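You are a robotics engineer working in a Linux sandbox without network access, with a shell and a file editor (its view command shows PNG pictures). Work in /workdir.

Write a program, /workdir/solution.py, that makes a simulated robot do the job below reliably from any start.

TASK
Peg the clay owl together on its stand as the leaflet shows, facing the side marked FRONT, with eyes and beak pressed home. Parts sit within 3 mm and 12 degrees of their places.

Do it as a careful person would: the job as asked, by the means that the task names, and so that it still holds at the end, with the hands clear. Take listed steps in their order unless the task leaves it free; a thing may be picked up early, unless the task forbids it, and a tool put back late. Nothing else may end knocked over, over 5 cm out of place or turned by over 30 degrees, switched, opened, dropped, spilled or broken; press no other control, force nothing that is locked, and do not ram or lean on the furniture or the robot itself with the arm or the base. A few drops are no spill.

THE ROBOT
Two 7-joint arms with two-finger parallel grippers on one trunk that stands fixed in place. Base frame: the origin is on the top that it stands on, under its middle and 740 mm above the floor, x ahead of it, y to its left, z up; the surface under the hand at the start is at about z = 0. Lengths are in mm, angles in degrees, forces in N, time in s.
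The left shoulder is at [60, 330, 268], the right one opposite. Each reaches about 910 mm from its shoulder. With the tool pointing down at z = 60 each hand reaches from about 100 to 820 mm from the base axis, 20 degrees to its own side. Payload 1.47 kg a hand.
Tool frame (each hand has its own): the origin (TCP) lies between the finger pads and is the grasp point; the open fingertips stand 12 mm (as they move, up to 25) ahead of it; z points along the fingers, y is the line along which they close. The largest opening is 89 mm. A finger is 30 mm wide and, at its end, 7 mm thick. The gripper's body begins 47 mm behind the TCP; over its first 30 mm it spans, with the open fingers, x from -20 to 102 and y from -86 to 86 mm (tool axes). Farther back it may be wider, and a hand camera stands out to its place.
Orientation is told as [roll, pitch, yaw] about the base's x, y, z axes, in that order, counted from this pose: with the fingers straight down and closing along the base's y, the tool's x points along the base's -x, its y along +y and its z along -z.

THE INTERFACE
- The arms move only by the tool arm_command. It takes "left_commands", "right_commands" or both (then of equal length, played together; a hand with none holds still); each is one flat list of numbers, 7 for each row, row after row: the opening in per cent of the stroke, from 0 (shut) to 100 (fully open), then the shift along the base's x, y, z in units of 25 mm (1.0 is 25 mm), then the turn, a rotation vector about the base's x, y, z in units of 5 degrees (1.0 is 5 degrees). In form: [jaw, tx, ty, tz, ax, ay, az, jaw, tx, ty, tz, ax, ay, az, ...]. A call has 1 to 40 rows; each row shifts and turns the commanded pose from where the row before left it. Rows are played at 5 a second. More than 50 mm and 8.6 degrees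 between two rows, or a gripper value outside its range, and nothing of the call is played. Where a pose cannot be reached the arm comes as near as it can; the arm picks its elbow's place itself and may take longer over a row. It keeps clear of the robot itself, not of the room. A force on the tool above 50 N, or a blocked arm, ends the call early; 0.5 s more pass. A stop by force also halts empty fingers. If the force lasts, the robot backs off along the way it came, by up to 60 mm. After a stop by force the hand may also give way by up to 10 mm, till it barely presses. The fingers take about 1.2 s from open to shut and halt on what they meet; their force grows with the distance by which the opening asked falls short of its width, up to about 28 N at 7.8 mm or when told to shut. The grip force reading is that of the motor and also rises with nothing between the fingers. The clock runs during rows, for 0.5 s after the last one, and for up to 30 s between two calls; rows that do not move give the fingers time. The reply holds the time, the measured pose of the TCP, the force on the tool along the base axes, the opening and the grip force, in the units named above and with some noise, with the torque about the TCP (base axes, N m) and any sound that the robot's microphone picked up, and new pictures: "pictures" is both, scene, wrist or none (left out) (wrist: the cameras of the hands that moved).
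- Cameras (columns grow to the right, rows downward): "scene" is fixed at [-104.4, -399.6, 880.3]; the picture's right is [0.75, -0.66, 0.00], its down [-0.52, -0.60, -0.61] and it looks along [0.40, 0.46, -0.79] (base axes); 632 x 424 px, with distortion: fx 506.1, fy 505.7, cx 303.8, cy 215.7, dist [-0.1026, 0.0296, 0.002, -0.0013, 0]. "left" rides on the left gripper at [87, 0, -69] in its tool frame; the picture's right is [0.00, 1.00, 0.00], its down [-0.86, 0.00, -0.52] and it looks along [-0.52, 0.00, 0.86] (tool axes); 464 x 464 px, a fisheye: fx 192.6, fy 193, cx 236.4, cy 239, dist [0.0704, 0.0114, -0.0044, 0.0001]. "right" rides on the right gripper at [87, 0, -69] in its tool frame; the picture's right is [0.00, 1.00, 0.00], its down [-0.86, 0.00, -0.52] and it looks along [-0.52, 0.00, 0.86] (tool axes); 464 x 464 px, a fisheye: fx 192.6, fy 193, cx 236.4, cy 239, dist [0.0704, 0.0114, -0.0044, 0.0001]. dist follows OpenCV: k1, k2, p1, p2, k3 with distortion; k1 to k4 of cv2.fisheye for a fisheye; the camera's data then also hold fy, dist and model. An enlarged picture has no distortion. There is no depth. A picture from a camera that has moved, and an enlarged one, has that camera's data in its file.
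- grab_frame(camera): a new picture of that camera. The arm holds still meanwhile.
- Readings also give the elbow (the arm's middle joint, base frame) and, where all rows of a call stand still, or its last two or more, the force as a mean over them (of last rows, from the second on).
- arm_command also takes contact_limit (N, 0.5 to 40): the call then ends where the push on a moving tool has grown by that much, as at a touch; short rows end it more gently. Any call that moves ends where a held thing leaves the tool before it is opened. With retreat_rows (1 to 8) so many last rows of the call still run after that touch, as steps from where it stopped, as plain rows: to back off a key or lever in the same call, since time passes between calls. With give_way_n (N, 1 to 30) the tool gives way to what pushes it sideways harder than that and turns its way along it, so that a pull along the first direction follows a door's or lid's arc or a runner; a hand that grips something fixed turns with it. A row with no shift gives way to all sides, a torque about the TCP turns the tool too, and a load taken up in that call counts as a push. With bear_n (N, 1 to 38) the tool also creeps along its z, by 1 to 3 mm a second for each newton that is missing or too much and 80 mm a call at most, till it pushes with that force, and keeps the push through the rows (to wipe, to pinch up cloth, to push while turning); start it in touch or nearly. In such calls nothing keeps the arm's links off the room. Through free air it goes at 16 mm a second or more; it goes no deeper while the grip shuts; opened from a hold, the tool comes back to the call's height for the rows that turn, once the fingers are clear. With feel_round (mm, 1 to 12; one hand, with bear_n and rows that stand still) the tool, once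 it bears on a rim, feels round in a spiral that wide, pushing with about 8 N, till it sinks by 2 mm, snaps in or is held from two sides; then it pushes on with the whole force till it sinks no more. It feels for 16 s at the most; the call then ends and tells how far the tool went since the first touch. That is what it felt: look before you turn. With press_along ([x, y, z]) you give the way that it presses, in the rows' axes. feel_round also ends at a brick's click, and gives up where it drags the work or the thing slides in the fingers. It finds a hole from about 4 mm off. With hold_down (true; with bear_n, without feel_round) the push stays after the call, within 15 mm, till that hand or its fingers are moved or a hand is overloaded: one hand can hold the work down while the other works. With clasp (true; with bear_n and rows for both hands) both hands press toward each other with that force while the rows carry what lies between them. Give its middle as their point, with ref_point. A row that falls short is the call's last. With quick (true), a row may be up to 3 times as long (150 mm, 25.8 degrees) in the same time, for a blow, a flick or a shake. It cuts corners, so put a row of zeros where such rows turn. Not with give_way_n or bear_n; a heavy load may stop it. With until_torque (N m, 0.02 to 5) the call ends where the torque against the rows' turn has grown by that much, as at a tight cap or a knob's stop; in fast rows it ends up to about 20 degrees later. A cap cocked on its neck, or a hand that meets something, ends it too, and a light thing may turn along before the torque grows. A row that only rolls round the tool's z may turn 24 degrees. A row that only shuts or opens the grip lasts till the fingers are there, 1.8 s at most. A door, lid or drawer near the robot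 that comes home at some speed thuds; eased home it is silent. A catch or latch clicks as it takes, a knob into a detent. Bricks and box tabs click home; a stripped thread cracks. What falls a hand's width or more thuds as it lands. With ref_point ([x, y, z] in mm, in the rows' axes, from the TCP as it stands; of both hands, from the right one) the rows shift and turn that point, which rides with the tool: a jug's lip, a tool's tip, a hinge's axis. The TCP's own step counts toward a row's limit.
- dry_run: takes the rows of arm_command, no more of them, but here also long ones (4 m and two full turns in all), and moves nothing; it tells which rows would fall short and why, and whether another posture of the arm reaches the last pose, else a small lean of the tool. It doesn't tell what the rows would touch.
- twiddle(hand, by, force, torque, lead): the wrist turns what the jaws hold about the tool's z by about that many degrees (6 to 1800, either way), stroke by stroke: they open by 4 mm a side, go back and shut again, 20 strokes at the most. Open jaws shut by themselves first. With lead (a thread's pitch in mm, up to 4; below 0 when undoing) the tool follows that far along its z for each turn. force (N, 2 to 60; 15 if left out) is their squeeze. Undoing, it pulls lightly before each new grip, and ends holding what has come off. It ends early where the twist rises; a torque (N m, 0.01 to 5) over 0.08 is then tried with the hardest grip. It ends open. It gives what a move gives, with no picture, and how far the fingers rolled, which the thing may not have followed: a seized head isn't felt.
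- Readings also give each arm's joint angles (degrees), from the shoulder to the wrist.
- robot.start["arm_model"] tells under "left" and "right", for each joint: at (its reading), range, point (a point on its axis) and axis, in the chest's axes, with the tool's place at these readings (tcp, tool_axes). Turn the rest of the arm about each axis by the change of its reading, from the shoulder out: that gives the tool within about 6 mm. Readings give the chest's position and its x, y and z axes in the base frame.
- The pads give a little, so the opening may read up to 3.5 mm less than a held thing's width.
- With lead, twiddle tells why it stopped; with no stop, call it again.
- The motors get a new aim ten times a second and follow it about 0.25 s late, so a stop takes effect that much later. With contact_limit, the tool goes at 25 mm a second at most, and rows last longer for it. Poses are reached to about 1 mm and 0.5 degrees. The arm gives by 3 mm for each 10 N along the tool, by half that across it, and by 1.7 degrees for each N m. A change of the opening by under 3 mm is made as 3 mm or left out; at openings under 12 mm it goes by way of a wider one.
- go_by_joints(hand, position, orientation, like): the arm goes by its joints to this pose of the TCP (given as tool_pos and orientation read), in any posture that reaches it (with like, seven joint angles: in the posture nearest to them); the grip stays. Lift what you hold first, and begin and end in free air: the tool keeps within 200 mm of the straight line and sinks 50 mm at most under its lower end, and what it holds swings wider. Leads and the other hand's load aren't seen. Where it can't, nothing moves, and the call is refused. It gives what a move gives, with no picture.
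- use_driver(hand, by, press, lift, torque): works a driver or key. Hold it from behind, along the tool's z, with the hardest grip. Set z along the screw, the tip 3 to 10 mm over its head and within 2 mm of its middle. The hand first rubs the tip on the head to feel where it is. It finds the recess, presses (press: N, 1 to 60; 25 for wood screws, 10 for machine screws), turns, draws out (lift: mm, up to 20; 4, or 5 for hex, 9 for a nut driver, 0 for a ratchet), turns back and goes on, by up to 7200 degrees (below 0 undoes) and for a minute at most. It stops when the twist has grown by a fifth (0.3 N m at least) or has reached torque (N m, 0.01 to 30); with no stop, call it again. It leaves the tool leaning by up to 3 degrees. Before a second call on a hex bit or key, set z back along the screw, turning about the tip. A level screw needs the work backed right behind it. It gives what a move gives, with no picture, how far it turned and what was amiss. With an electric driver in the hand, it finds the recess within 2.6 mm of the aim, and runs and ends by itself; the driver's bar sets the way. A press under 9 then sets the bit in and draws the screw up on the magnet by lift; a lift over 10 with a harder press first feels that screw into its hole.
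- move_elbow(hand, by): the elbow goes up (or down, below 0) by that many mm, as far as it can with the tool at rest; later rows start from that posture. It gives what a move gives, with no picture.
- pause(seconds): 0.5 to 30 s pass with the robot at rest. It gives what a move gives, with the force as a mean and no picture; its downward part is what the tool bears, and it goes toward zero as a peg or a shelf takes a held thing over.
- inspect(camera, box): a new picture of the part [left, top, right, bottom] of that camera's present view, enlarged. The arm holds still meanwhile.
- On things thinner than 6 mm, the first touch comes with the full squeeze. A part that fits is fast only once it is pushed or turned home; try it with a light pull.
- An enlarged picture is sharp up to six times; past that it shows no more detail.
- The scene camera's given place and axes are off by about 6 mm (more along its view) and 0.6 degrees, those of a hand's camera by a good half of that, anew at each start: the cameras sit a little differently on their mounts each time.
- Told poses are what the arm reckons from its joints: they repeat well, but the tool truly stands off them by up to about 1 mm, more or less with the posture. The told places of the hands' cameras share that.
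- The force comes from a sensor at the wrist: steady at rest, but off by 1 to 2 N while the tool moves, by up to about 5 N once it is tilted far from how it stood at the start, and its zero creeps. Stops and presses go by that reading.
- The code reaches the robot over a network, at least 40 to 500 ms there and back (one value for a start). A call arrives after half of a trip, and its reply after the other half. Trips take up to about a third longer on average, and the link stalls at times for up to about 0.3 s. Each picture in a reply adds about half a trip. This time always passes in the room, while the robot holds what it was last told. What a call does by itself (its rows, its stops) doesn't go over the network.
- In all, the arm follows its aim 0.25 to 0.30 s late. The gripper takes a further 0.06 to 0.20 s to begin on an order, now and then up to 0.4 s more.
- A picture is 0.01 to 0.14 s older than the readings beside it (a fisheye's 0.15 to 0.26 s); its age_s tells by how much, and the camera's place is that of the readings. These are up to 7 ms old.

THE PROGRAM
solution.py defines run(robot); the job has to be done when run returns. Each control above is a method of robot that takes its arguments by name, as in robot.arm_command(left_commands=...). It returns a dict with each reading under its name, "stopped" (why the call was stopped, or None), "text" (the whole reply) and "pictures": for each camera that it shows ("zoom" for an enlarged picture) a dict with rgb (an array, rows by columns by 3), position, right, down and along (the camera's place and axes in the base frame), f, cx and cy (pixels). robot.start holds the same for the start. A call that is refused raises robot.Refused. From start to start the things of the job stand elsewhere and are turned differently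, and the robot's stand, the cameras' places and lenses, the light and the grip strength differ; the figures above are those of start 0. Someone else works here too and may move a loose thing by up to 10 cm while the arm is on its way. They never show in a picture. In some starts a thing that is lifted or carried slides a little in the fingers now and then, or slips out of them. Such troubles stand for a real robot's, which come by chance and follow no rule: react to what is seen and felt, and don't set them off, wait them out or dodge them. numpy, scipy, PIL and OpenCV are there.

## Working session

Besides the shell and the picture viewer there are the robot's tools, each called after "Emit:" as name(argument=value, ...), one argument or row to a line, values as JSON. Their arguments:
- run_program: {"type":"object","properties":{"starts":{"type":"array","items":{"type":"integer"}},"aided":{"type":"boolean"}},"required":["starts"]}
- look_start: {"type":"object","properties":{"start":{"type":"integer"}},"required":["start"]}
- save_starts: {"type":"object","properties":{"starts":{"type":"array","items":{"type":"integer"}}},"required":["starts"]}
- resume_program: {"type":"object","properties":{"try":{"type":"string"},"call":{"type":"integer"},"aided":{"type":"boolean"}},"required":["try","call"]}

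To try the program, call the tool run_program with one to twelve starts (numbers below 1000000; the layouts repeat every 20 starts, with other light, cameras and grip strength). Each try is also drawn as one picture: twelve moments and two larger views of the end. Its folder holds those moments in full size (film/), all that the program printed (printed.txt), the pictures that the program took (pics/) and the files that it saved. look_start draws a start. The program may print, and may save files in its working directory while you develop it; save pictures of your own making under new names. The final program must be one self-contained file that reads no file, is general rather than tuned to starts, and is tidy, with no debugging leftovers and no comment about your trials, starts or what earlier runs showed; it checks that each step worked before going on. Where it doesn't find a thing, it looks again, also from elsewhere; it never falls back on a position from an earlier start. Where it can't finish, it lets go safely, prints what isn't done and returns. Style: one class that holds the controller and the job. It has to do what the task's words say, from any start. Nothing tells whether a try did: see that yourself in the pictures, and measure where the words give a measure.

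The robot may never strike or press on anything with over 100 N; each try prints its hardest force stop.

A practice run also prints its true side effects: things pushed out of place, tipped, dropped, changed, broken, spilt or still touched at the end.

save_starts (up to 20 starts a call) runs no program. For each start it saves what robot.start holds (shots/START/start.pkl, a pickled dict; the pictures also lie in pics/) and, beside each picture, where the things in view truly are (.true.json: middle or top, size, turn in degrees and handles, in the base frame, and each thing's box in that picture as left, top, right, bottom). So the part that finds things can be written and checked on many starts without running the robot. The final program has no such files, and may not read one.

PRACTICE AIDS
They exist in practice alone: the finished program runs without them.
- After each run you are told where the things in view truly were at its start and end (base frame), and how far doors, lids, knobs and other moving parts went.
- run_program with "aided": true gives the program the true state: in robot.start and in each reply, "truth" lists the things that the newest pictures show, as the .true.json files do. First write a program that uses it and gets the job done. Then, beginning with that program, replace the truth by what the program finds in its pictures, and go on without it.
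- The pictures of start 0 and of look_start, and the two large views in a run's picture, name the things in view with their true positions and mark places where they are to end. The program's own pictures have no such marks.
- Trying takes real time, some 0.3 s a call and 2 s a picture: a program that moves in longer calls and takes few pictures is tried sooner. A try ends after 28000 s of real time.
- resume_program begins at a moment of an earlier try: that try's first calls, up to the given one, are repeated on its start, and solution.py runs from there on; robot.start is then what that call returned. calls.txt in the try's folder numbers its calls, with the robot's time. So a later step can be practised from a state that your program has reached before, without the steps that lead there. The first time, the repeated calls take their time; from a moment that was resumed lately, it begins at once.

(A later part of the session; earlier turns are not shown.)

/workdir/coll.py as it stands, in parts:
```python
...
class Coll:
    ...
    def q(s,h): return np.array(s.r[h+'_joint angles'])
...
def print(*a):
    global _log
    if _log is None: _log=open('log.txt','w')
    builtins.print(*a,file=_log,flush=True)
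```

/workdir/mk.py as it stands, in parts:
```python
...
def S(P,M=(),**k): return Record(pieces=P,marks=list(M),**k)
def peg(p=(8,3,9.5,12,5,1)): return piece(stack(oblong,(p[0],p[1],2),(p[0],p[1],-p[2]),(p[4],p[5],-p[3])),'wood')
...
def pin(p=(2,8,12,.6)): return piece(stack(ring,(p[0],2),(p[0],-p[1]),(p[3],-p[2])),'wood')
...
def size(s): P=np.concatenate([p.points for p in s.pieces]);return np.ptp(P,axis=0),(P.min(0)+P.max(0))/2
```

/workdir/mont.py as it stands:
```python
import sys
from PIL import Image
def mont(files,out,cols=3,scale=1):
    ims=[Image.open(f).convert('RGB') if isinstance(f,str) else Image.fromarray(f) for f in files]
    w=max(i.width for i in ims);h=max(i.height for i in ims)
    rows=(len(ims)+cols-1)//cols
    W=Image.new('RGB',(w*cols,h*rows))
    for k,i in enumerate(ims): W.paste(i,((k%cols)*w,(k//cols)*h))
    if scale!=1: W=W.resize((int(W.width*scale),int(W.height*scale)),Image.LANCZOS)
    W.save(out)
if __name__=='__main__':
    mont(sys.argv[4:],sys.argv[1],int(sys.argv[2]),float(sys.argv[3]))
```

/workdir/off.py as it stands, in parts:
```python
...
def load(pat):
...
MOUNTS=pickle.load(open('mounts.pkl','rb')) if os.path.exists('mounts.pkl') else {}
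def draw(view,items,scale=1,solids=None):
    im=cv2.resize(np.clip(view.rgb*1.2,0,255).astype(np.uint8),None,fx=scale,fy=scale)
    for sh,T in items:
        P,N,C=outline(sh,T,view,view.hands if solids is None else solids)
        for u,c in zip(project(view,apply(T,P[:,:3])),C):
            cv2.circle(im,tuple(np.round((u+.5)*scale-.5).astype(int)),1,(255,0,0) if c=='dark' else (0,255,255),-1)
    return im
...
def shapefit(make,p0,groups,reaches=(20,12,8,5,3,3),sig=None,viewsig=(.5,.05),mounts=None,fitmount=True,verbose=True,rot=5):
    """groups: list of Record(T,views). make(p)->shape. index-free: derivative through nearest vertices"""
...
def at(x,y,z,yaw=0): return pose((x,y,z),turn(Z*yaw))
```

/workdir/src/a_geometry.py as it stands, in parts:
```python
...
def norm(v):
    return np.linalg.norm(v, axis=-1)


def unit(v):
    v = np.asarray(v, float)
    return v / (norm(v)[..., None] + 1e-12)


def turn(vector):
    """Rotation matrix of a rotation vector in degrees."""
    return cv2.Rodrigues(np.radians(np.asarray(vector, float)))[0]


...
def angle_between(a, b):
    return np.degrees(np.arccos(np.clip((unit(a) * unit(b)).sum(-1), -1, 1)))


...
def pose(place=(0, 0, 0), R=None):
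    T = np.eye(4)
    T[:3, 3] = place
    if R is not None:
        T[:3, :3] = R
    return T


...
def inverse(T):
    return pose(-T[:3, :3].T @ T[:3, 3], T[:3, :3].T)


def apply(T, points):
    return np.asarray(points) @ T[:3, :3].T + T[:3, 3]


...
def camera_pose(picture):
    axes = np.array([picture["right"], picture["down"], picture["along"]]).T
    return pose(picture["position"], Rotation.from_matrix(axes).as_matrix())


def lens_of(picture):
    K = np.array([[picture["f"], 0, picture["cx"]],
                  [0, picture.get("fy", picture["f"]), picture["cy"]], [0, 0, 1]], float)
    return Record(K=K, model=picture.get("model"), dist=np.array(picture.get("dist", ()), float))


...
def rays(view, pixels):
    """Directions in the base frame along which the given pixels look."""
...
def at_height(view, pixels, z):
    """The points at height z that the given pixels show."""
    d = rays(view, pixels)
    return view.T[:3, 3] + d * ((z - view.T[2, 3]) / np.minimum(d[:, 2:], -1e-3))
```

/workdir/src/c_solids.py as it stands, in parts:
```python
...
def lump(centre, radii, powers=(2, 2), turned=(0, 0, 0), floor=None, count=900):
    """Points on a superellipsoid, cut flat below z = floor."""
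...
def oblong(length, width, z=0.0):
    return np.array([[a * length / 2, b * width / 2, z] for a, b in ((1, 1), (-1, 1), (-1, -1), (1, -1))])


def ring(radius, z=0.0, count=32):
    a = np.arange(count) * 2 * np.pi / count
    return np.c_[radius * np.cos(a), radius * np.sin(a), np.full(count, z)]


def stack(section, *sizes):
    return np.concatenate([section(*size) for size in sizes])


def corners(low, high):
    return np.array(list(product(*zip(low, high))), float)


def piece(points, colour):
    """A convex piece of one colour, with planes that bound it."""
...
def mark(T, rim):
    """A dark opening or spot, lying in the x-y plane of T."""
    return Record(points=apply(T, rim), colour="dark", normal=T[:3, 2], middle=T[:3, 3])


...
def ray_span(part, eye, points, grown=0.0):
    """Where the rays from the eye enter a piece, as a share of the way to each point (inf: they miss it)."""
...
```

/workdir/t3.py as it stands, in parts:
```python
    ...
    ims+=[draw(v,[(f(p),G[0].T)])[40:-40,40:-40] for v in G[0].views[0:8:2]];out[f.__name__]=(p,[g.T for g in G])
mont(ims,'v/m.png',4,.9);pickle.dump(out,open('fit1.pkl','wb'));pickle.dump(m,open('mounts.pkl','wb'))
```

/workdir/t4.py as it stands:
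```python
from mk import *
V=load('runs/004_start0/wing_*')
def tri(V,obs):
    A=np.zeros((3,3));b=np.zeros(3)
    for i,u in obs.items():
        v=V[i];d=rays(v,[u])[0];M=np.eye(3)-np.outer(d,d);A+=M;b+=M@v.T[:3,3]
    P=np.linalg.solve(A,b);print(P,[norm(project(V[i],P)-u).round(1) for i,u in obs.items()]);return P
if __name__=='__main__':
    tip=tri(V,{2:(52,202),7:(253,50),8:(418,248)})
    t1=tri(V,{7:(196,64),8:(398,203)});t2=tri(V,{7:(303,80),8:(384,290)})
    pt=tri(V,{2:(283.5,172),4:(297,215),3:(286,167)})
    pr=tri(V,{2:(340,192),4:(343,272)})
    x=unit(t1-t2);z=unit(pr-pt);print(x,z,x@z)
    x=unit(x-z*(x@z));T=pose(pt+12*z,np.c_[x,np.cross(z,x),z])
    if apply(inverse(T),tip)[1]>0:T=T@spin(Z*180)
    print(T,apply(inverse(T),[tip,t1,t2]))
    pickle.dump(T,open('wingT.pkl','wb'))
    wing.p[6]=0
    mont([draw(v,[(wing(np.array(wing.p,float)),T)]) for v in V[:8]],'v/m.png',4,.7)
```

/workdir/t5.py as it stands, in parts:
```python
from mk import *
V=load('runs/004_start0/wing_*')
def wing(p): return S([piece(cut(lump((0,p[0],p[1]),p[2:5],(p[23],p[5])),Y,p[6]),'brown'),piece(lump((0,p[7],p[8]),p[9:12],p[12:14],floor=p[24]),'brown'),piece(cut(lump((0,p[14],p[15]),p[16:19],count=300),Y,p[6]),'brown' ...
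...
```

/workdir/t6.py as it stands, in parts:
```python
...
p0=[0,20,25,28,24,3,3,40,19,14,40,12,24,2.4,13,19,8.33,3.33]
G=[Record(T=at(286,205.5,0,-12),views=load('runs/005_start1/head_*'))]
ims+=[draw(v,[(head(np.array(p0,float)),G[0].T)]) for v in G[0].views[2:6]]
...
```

View /workdir/v/m.png

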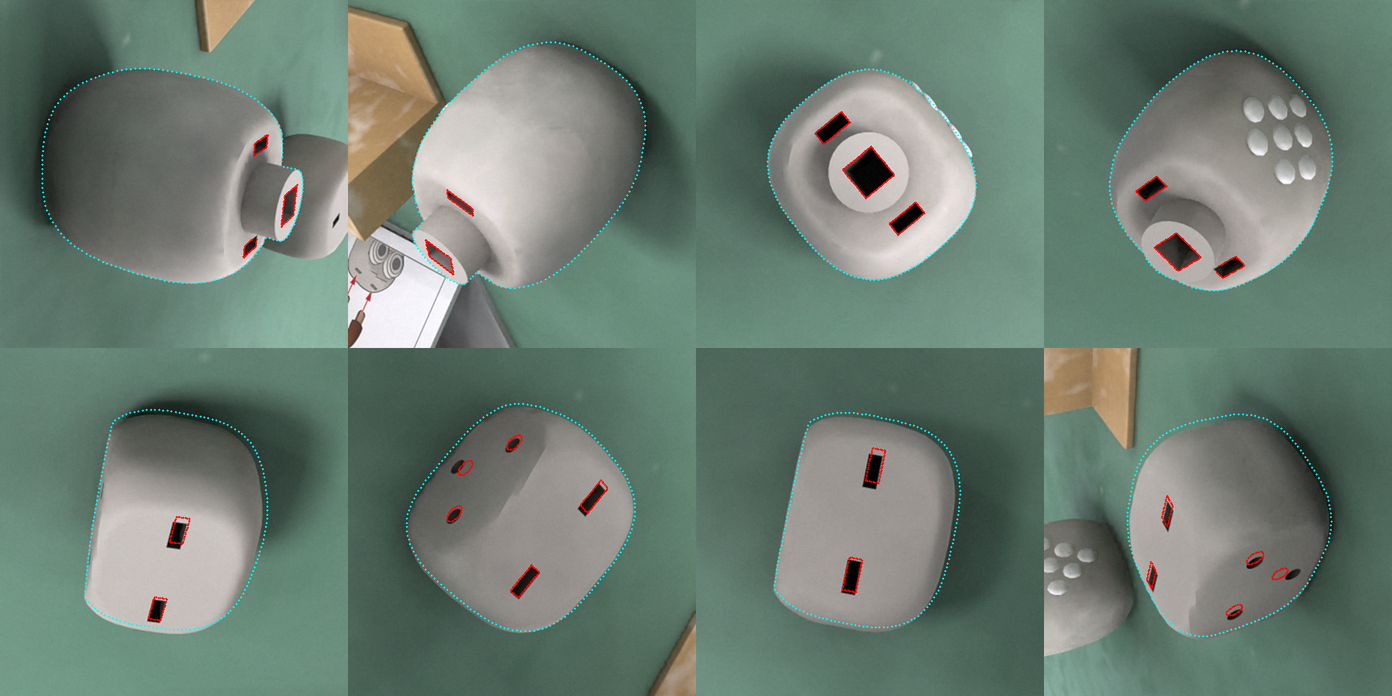

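```bash
cd /workdir && cat > t7.py <<'E'
from mk import *
m=dict(MOUNTS)
def head(p):
    L=cut(cut(lump((p[0],0,p[1]),p[2:5],p[5:7],floor=0,count=1500),Z,p[7]),-X,p[8])
    f=lambda y,z,r: mark(pose((-p[15],y,z),turn(-Y*90)),ring(r))
    return S([piece(L,'grey')],[mark(at(0,s*p[9],p[10],90),oblong(p[16],p[17])) for s in(1,-1)]+[f(p[11],p[12],p[13]),f(-p[11],p[12],p[13]),f(0,p[14],p[13])])
p0=[0,20,24,28,24,3,3,40,19,14,40,12,24,2.2,10,19,8.33,3.33]
G=[Record(T=at(286,204.5,0,-12),views=load('runs/005_start1/head_*')),Record(T=at(202,203,0,22),views=load('runs/004_start0/head_[12][82]*'))]
p,_=shapefit(head,p0,G,mounts=m,sig=[1.5]*10+[.01]+[1.5]*7,fitmount=False,viewsig=(.3,.03),reaches=(14,10,8,5,5,3,3,3))
print(size(head(p)))
ims=[draw(v,[(head(p),G[0].T)]) for v in G[0].views[1:6:4]]
def eye(p): return S([piece(stack(ring,(p[0],0),(p[1],p[2]),(p[3],p[4])),'grey'),pin(p[7:])],[mark(at(0,0,p[5]),ring(p[6]))])
p0=[10.5,10.5,8,5,9.5,9.7,4.7, 2,8,12,.6]
G=[Record(T=at(447,-431,12),views=load('runs/005_start1/eye_*'))]
p,_=shapefit(eye,p0,G,mounts=m,sig=[1]*9+[.01,1],fitmount=False,viewsig=(.3,.03),reaches=(14,10,8,5,5,3,3,3))
ims+=[draw(v,[(eye(p),G[0].T)],2)[232:-232,232:-232] for v in G[0].views[1:3]]
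pe=p
G=[Record(T=at(365,-234,22),views=load('runs/004_start0/eye_*'))]
m['runs/004_start0','right']=pose((-3.3,2.2,2))
_,m=shapefit(eye,pe,G,mounts=m,sig=[.01]*11,fitmount=True,viewsig=(.3,.03),reaches=(20,14,10,8,5,5,3,3,3))
ims+=[draw(v,[(eye(pe),G[0].T)],2)[232:-232,232:-232] for v in G[0].views[1:3]]
def beak(p): return S([piece(stack(ring,(p[0],0),(p[1],p[2]),(p[3],p[4]),(p[5],p[6])),'orange')])
G=[Record(T=at(411,-228,22),views=load('runs/004_start0/beak_*'))]
p,m=shapefit(beak,[7,6.5,8,1,18,.2,19],G,mounts=m,sig=[1]*7,fitmount=False,viewsig=(.3,.03),reaches=(20,14,10,8,5,5,3,3,3))
ims+=[draw(v,[(beak(p),G[0].T)],2)[232:-232,232:-232] for v in G[0].views[0:2]]
mont(ims,'v/m.png',4,.75)
pickle.dump(m,open('mounts.pkl','wb'))
# dots
B=at(397.81,326.12,.5,68.9)
v=load('runs/005_start1/body_270_14')[0]
L=piece(lump((0,0,28),(25,27,34),(2.7,2.7),count=3000),'grey')
for u in [(1391,385),(1375,409),(1408,412),(1357,436),(1391,439),(1424,442),(1375,467),(1408,470)]:
    u=(np.array(u)-[1206.4,301.6])/.65;d=rays(v,[u])[0];e=apply(inverse(B),v.T[:3,3]);d=d@B[:3,:3]
    t=ray_span(L,e,(e+d)[None],.7)[0];print((e+t*d).round(1),end='')
E
python3 t7.py
```

```text
n 2822 med 0.1 p90 0.58 p [0.02, 20.44, 24.0, 28.0, 23.41, 3.01, 3.03, 39.87, 18.93, 13.5, 40.0, 11.79, 24.49, 2.31, 9.49, 19.05, 8.44, 3.43]
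  T [285.17 204.9    0.64] tilt 0.1 x [ 0.98 -0.2   0.  ]
  T [201.61 203.06   0.33] tilt 0.0 x [0.93 0.38 0.  ]
  off std [0.26 0.28 0.17 0.01 0.01 0.01]
(array([42.95, 56.01, 39.87]), array([ 2.54, -0.  , 19.94]))
n 742 med 0.19 p90 1.0 p [10.48, 10.65, 8.15, 7.93, 10.26, 10.11, 4.8, 1.96, 9.15, 12.0, 0.8]
  T [ 447.66 -431.04   12.68] tilt 0.2 x [ 1.   -0.07  0.  ]
  off std [0.11 0.18 0.18 0.   0.01 0.  ]
n 442 med 0.38 p90 1.67 p [10.49, 10.65, 8.15, 7.93, 10.25, 10.11, 4.81, 1.96, 9.15, 12.0, 0.79]
  T [ 364.27 -234.39   22.42] tilt 0.4 x [ 1.    0.07 -0.01]
  off std [0.13 0.16 0.14 0.   0.   0.  ]
   ('runs/004_start0', 'right') [-4.    3.31  2.53] [ 0.15  0.59 -0.1 ]
n 896 med 0.14 p90 0.9 p [6.78, 6.42, 8.73, 0.85, 18.72, 0.17, 18.9]
  T [ 411.06 -228.13   22.23] tilt 0.0 x [ 1.    0.04 -0.  ]
  off std [0.19 0.18 0.24 0.01 0.01 0.  ]
[-25.6  -0.   18.3][-25.7  -5.2  26.2][-25.7   5.2  26. ][-25.5 -10.7  34.6][-25.7  -0.4  34.6][-25.1  10.3  34.4][-25.   -5.1  43. ][-24.9   5.1  43. ]
```

View /workdir/v/m.png

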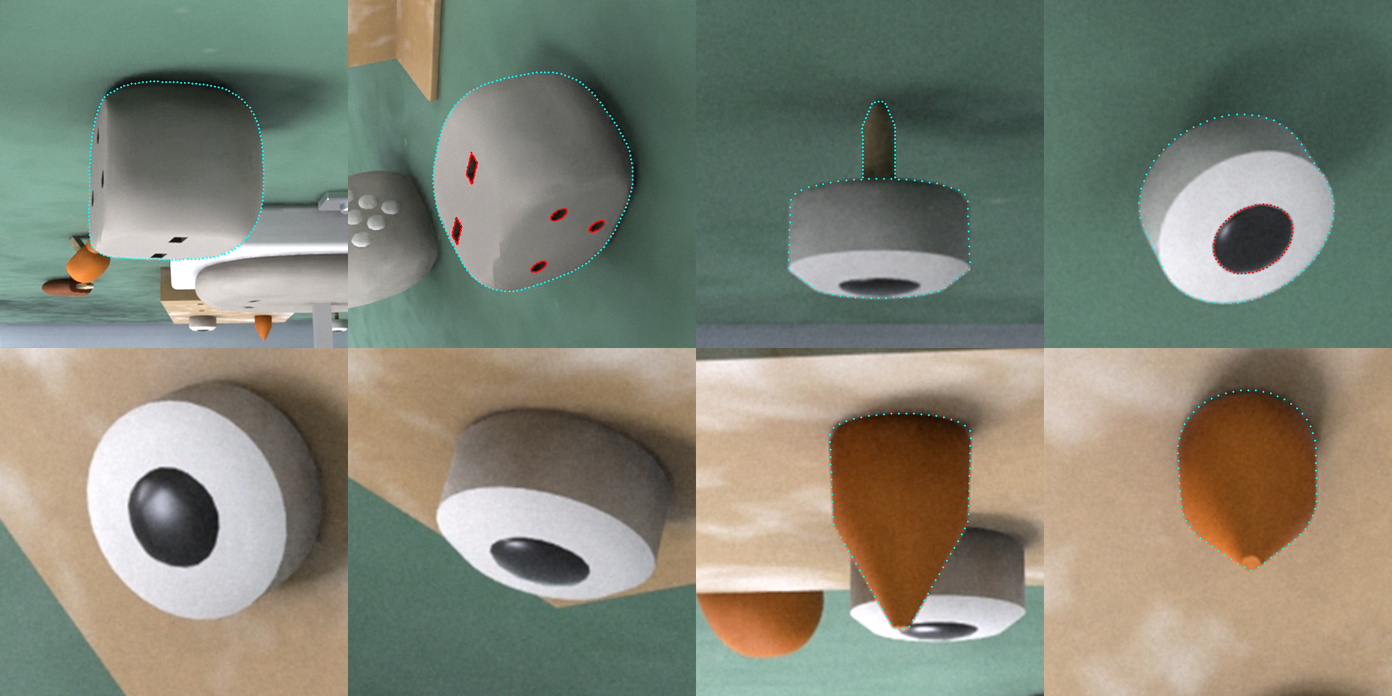

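```bash
cd /workdir && cat > t8.py <<'E'
from mk import *
m=dict(MOUNTS)
def eye(p): return S([piece(stack(ring,(10.5,0),(10.55,8.1),(7.9,10.2)),'grey')],[mark(at(0,0,10.1),ring(p[0]))])
G=[Record(T=at(371,-283,22),views=load('runs/004_start0/eye_*'))]
m['runs/004_start0','right']=pose((-3.3,2.2,2))
_,m=shapefit(eye,[4.8],G,mounts=m,sig=[.01],fitmount=True,viewsig=(.3,.03),reaches=(20,14,10,8,5,5,3,3,3))
F=pickle.load(open('fit1.pkl','rb'))
def foot(p): return S([piece(lump((0,p[0],p[1]),p[2:5],p[5:7],floor=0),'orange'),piece(lump((0,p[7],p[8]),p[9:12],count=300,floor=0),'orange')]+[piece(lump((s*p[12],p[13],p[8]),p[9:12],turned=(0,0,s*p[14]*5),count=300,floor=0),'orange') for s in(1,-1)]+[peg(p[15:])])
for f,pats in((tail,['004_start0/tail']),(foot,['004_start0/foot']),(tuft,['004_start0/tuft','005_start1/tuft'])):
    p,Ts=F[f.__name__];p=p.copy();p[-6:]=[8,3,9.85,12,5,1]
    G=[Record(T=T,views=load(f'runs/{k}_*')) for T,k in zip(Ts,pats)]
    sig=[1.]*(len(p)-6)+[.005]*6
    p,m=shapefit(f,p,G,mounts=m,sig=sig,fitmount=f is tail,viewsig=(.3,.03),reaches=(10,8,5,5,3,3,3))
    sz,mid=size(f(p));print('  size',sz,apply(G[0].T,mid),min(apply(G[0].T,q.points)[:,2].min() for q in f(p).pieces),[g.T[2,:3] for g in G])
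pickle.dump(m,open('mounts.pkl','wb'))
E
python3 t8.py; python3 mont.py v/m2.png 4 0.75 runs/005_start1/tall_{180_88,090_14,225_25}.png runs/005_start1/low_180_88.png runs/005_start1/mast*.png runs/005_start1/standR_{180_88,225_25}.png
```

```text
n 1757 med 0.25 p90 1.34 p [4.79]
  T [ 370.56 -283.75   22.18] tilt 0.2 x [ 1.   -0.08 -0.  ]
  off std [0.23 0.1  0.25 0.   0.   0.  ]
   ('runs/004_start0', 'right') [-3.76  2.59  3.25] [-0.    0.51 -0.14]
n 1718 med 0.21 p90 0.88 p [13.14, 6.78, 5.87, 18.56, 2.22, 7.56, 13.07, 6.79, 5.87, 18.57, 3.35, 8.0, 3.0, 9.85, 12.0, 5.0, 1.0]
  T [238.87 -96.74   5.89] tilt 92.1 x [-0.06 -1.   -0.  ]
  off std [0.19 0.16 0.21 0.01 0.01 0.01]
   ('runs/004_start0', 'right') [-3.07  2.11  4.12] [-0.12  0.28  0.19]
  size [32.48 11.74 43.68] [248.68 -97.37   5.52] -0.5352220667748622 [array([-0.  , -1.  , -0.04])]
n 1437 med 0.18 p90 0.67 p [0.9, 3.89, 8.94, 11.08, 9.07, 2.64, 2.49, -9.16, 2.87, 3.6, 7.64, 4.77, 5.92, -9.32, 3.5, 8.0, 3.0, 9.85, 12.0, 5.0, 1.0]
  T [ 294.59 -209.66    9.32] tilt 39.0 x [-0.49  0.87 -0.  ]
  off std [0.13 0.21 0.13 0.   0.   0.01]
  size [20.08 28.78 24.96] [ 296.48 -208.6     8.18] -0.3164674103681868 [array([-0.  ,  0.63,  0.78])]
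n 1899 med 0.2 p90 0.72 p [1.87, 7.77, 6.17, 19.12, 1.79, 1.81, 8.0, 3.0, 9.85, 12.0, 5.0, 1.0]
  T [470.24 -12.71   5.74] tilt 94.8 x [ 0.68 -0.67  0.3 ]
  T [151.08  16.88   6.6 ] tilt 94.8 x [-0.99  0.13  0.02]
  off std [0.24 0.4  0.33 0.01 0.01 0.01]
  size [15.49 12.32 32.94] [467.18 -15.96   5.37] -0.7161899555214539 [array([ 0.3 ,  0.95, -0.08]), array([ 0.02, -1.  , -0.08])]
```

View /workdir/v/m2.png

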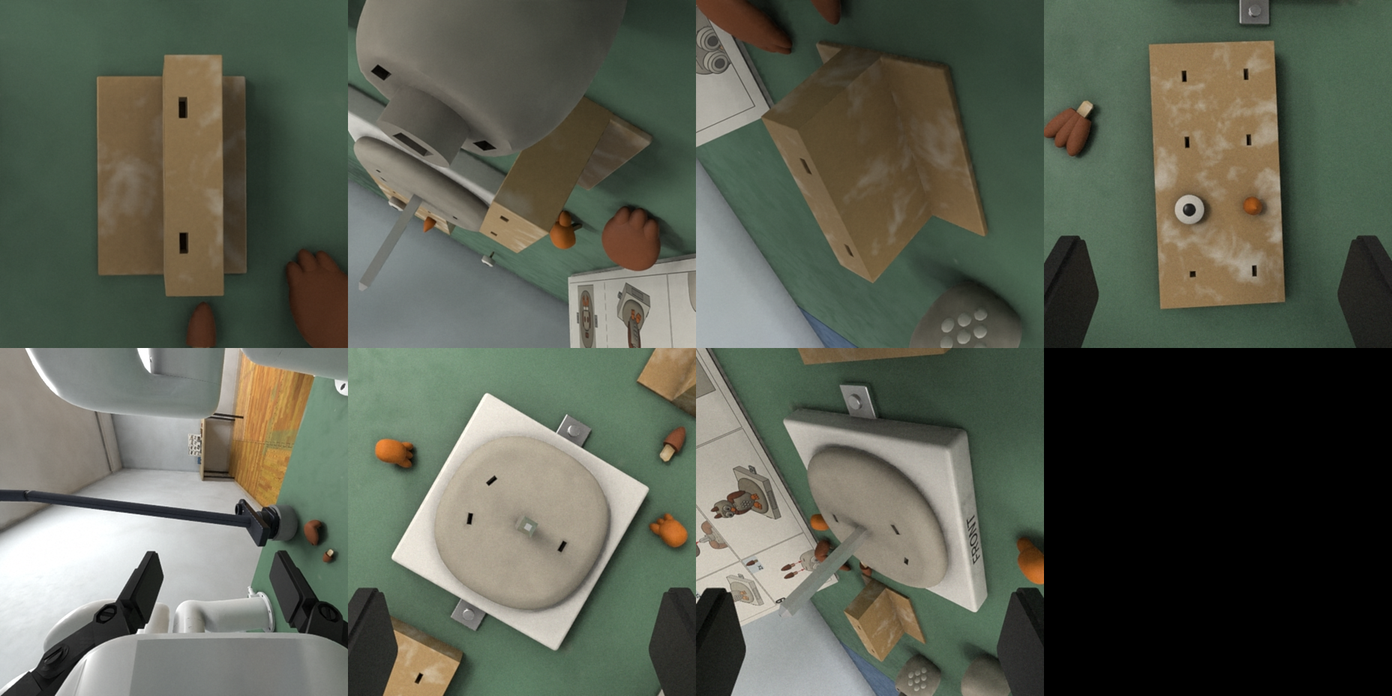

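```bash
cd /workdir && cat > t9.py <<'E'
from mk import *
m=dict(MOUNTS)
def tall(p): return S([piece(corners((-37.5,-50,0),(37.5,50,p[0])),'wood'),piece(corners((p[1],-50,0),(p[2],50,p[3])),'wood')],[mark(at(p[4],s*p[5],p[3],90),oblong(p[6],p[7])) for s in(1,-1)])
V=[v for v in load('runs/005_start1/tall_*') if '090_14' not in v.name]
v=[v for v in V if '180_88' in v.name][0]
print(at_height(v,np.array([[163,55],[222,55],[183,107],[183,243]])/.75,54)-[423,200,0],at_height(v,np.array([[97,77],[245,76]])/.75,5)-[423,200,0])
a=at_height(v,np.array([[163,55],[222,55],[183,107],[183,243]])/.75,54)-[423,200,0]
G=[Record(T=at(423,200,0),views=V)]
p,_=shapefit(tall,[5,a[0,0],a[1,0],54,a[2,0],abs(a[2,1]),8.4,3.4],G,mounts=m,sig=[1]*8,fitmount=False,viewsig=(.3,.03),reaches=(10,8,5,5,3,3,3))
ims=[draw(v,[(tall(p),G[0].T)]) for v in V[3:5]]
def stand(p): return S([piece(stack(oblong,(150,150,0),(150,150,17.5),(146,146,20)),'grey')]+[piece(corners((-p[0],s*70,0),(p[0],s*p[1],p[2])),'grey') for s in(1,-1)])
V=load('runs/005_start1/standR_*')
G=[Record(T=at(360,0,0),views=V)]
p,_=shapefit(stand,[11,98,4],G,mounts=m,sig=[1]*3,fitmount=False,viewsig=(.3,.03),reaches=(10,8,5,5,3,3,3))
mound=S([piece(cut(lump((0,0,23),(66,66,15),(2.5,3)),Z,36.6),'grey')])
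bolt=S([piece(stack(ring,(4,4),(4,6.5))+(0,s*87,0),'grey') for s in(1,-1)])
ims+=[draw(v,[(stand(p),G[0].T),(mound,G[0].T),(bolt,G[0].T)]) for v in V if v.name[-6:-4] in('88','14','25')]
mont(ims,'v/m.png',3,1)
E
python3 t9.py
```

```text
[[ -5.34  48.85  54.  ]
 [ 19.2   48.91  54.  ]
 [  2.84  27.3   54.  ]
 [  2.53 -29.07  54.  ]] [[-37.45  48.23   5.  ]
 [ 36.99  48.81   5.  ]]
n 1742 med 0.11 p90 0.51 p [3.15, -4.62, 19.27, 53.47, 2.86, 28.06, 8.68, 3.52]
  T [422.77 199.74   0.8 ] tilt 0.1 x [ 1.  0. -0.]
  off std [0.51 0.42 0.13 0.01 0.02 0.01]
n 1315 med 0.18 p90 1.28 p [11.87, 96.48, 2.71]
  T [360.43   0.2    1.  ] tilt 0.2 x [1. 0. 0.]
  off std [0.49 0.8  0.43 0.02 0.02 0.01]
```

View /workdir/v/m.png

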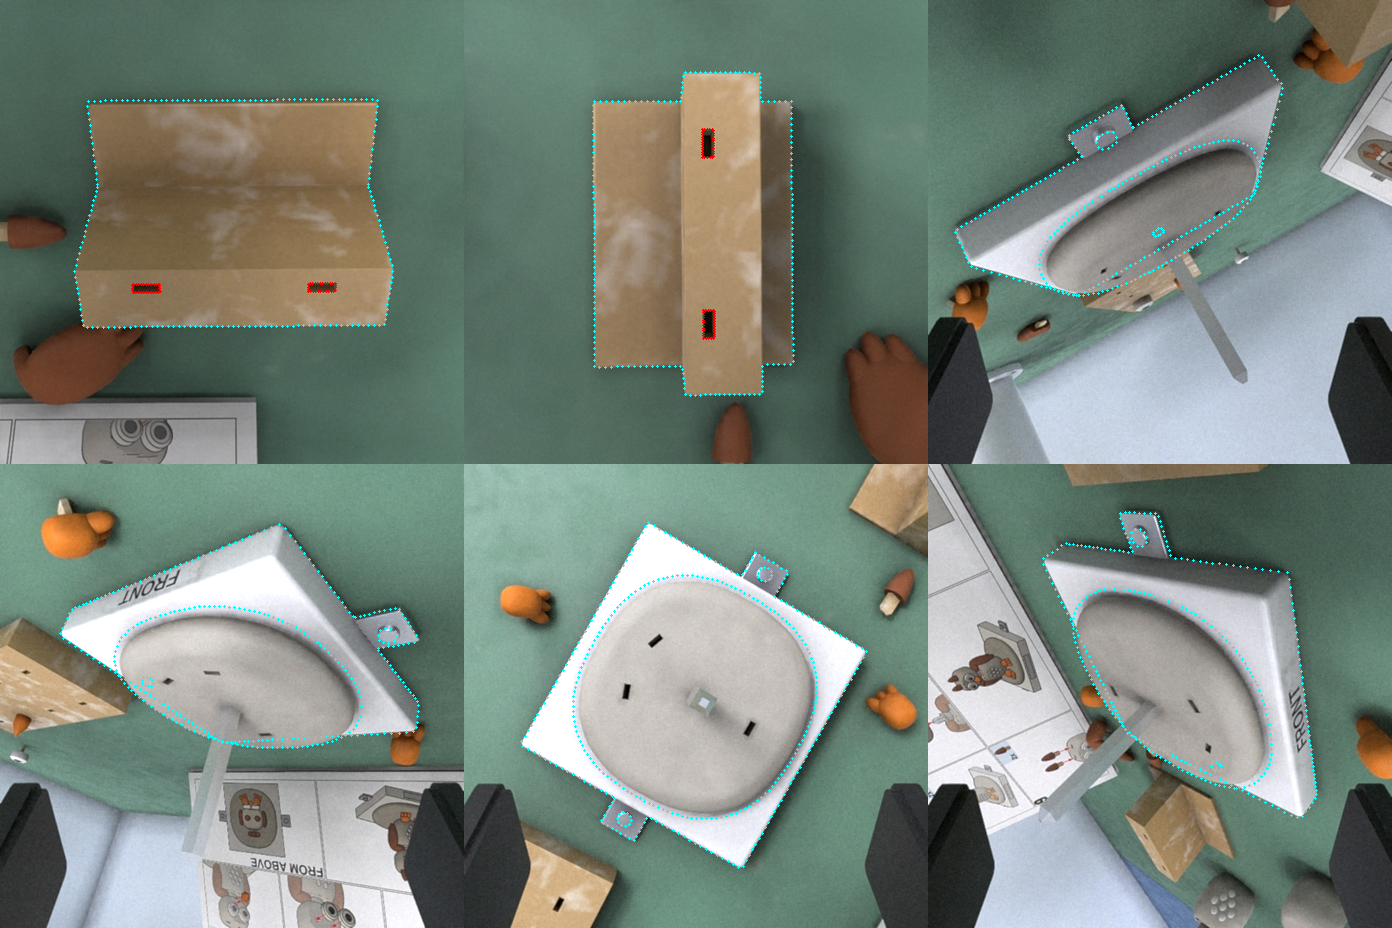

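```bash
cd /workdir && cat > t10.py <<'E'
from mk import *
s=pickle.load(open('shots/1/start.pkl','rb'));p=s['pictures']['scene']
sc=Record(rgb=p['rgb'].astype(np.float32),T=camera_pose(p),lens=lens_of(p),hands=[])
V=load('runs/005_start1/mast*');print(len(V),V[0].T[:3,3])
a=cv2.resize(p['rgb'][200:424,60:284],None,fx=3,fy=3,interpolation=cv2.INTER_CUBIC)
b=cv2.resize(np.clip(V[0].rgb[140:330,220:464]*1.8,0,255).astype(np.uint8),None,fx=3,fy=3,interpolation=cv2.INTER_CUBIC)
mont([np.clip(a*1.7,0,255).astype(np.uint8),b],'v/m.png',2,1)
E
python3 t10.py; python3 mont.py v/m2.png 3 1 shots/11/pics/000_{left,right,scene}.png
```

```text
1 [329.45 190.54 267.86]
```

View /workdir/v/m.png

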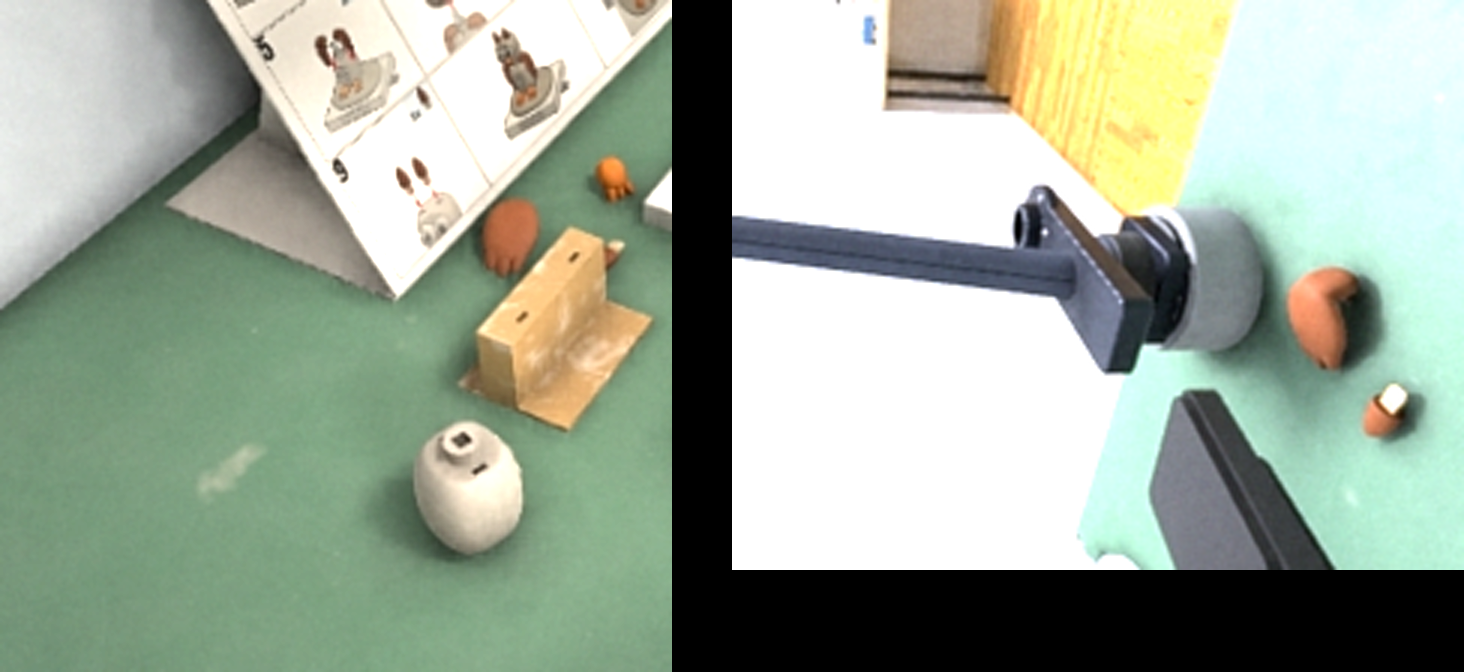

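View /workdir/v/m2.png

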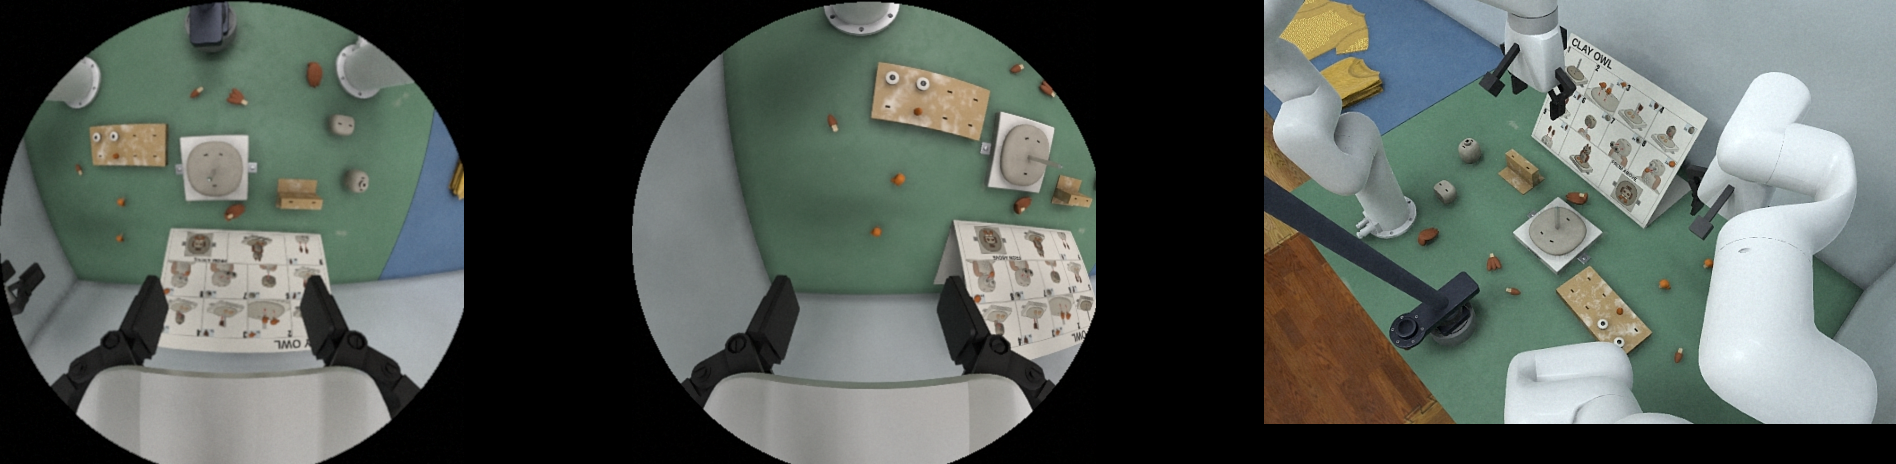

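```bash
cd /workdir && cat > t10.py <<'E'
from mk import *
from t4 import tri
def sv(n,c):
    p=pickle.load(open(f'shots/{n}/start.pkl','rb'))['pictures'][c]
    return Record(rgb=p['rgb'].astype(np.float32),T=camera_pose(p),lens=lens_of(p),hands=[])
V=[sv(11,'scene'),load('runs/005_start1/mast*')[0],sv(11,'left'),sv(11,'right'),sv(0,'scene')]
print('front-left',end='');tri(V,{0:(199,271),1:(345.3,263),2:(222,42)})
print('front-right',end='');tri(V,{0:(215,288),1:(351,240),2:(190,42)})
print('back-right',end='');tri(V,{0:(138,347),1:(321,203)})
print('pole',end='');b=tri(V,{0:(174,303),1:(332,231.7)})
n1=np.cross(*rays(V[0],[(174,303),(0,190)]));n2=np.cross(*rays(V[1],[(332,231.7),(220,219)]));print(unit(np.cross(n1,n2)))
print('pole width',angle_between(*rays(V[1],[(320,223),(319,237)]))/57.3*norm(b-V[1].T[:3,3]),'foot',angle_between(*rays(V[1],[(378,209),(378,256)]))/57.3*norm(V[1].T[:3,3]-[0,0,30]))
print(at_height(V[1],[(397,232)],0))
print('leaflet');tri(V,{0:(383,227),2:(171,228),3:(953-632,220)});tri(V,{0:(268,136),2:(322,234)});tri(V,{0:(442,113),2:(159,345),3:(1000-632,358)})
import json;print([t for t in json.load(open('shots/11/pics/000_scene.true.json'))['things'] if 'leaflet' in t['name']] if 0 else '')
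E
python3 t10.py; grep -h -A12 leaflet shots/11/pics/000_scene.true.json | tr -d ' \n' | cut -c1-300; grep -h '^go' runs/00[45]*/log.txt | awk '{print $6}' | sort -n | awk '{a[NR]=$1} END{print NR,a[int(NR*.5)],a[int(NR*.75)],a[int(NR*.9)],a[int(NR*.97)],a[NR]}'
```

```text
front-left[ 80.7   13.52 117.76] [np.float64(7.7), np.float64(13.3), np.float64(7.2)]
front-right[ 61.97 -12.52  91.49] [np.float64(5.8), np.float64(15.4), np.float64(11.2)]
back-right[-114.02    3.25   88.73] [np.float64(8.0), np.float64(5.9)]
pole[ -5.81   1.32 106.42] [np.float64(1.8), np.float64(1.6)]
[-0.24  0.    0.97]
pole width 28.918250158131503 foot 95.63688543054805
[[43.61 24.8   0.  ]]
leaflet
[ 468.62 -131.65    8.31] [np.float64(0.6), np.float64(0.9), np.float64(0.5)]
[496.86 301.31 -15.52] [np.float64(0.4), np.float64(0.4)]
[ 599.33 -115.33  270.44] [np.float64(8.4), np.float64(0.4), np.float64(10.0)]

{"time_s":0.0,"things":[{"name":"owlbody","centre":[322.0,345.0,33.0],"size":[54.0,50.0,66.0],"yaw":-175.0,"tilt":0,"foot_top_z":[0.0,66.0],"box":[194,138,217,164]},{"name":"owlhead","centre":[197.0,283.0,20.0],"size":[56.0,40.0,43.0],"yaw":-91.0,"tilt":90,"foot_top_z":[0.0,40.0],"box":[169,180,193,
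129 1.8 2.8 4.0 6.0 10.2
```

```bash
cd /workdir && cat >> t10.py <<'E'
print('---');tri(V,{0:(199,271),2:(222,42)});tri(V,{0:(215,288),2:(190,42)});print(at_height(V[0],[(138,347),(126,331)],110))
M=S([piece(stack(ring,(49,0),(49,58)),'a'),piece(corners((-35,-32,58),(35,32,98)),'b'),piece(corners((-82,-24,95),(68,24,112)),'c'),piece(np.r_[ring(15,110)+(-6,0,0),ring(15,800)+(-176,0,0)],'d')])
ims=[draw(V[1],[(M,np.eye(4))],2)[280:660,440:],draw(V[0],[(M,np.eye(4))],2)[440:820,100:580],draw(V[2],[(M,np.eye(4))],3)[:380,400:880]]
mont(ims,'v/m.png',3,1)
E
python3 t10.py | sed -n '/---/,$p'
```

```text
---
[ 72.16  25.71 101.99] [np.float64(1.5), np.float64(1.9)]
[ 70.21 -26.75 104.88] [np.float64(1.0), np.float64(1.2)]
[[-106.97  -22.17  110.  ]
 [-105.86   19.18  110.  ]]
```

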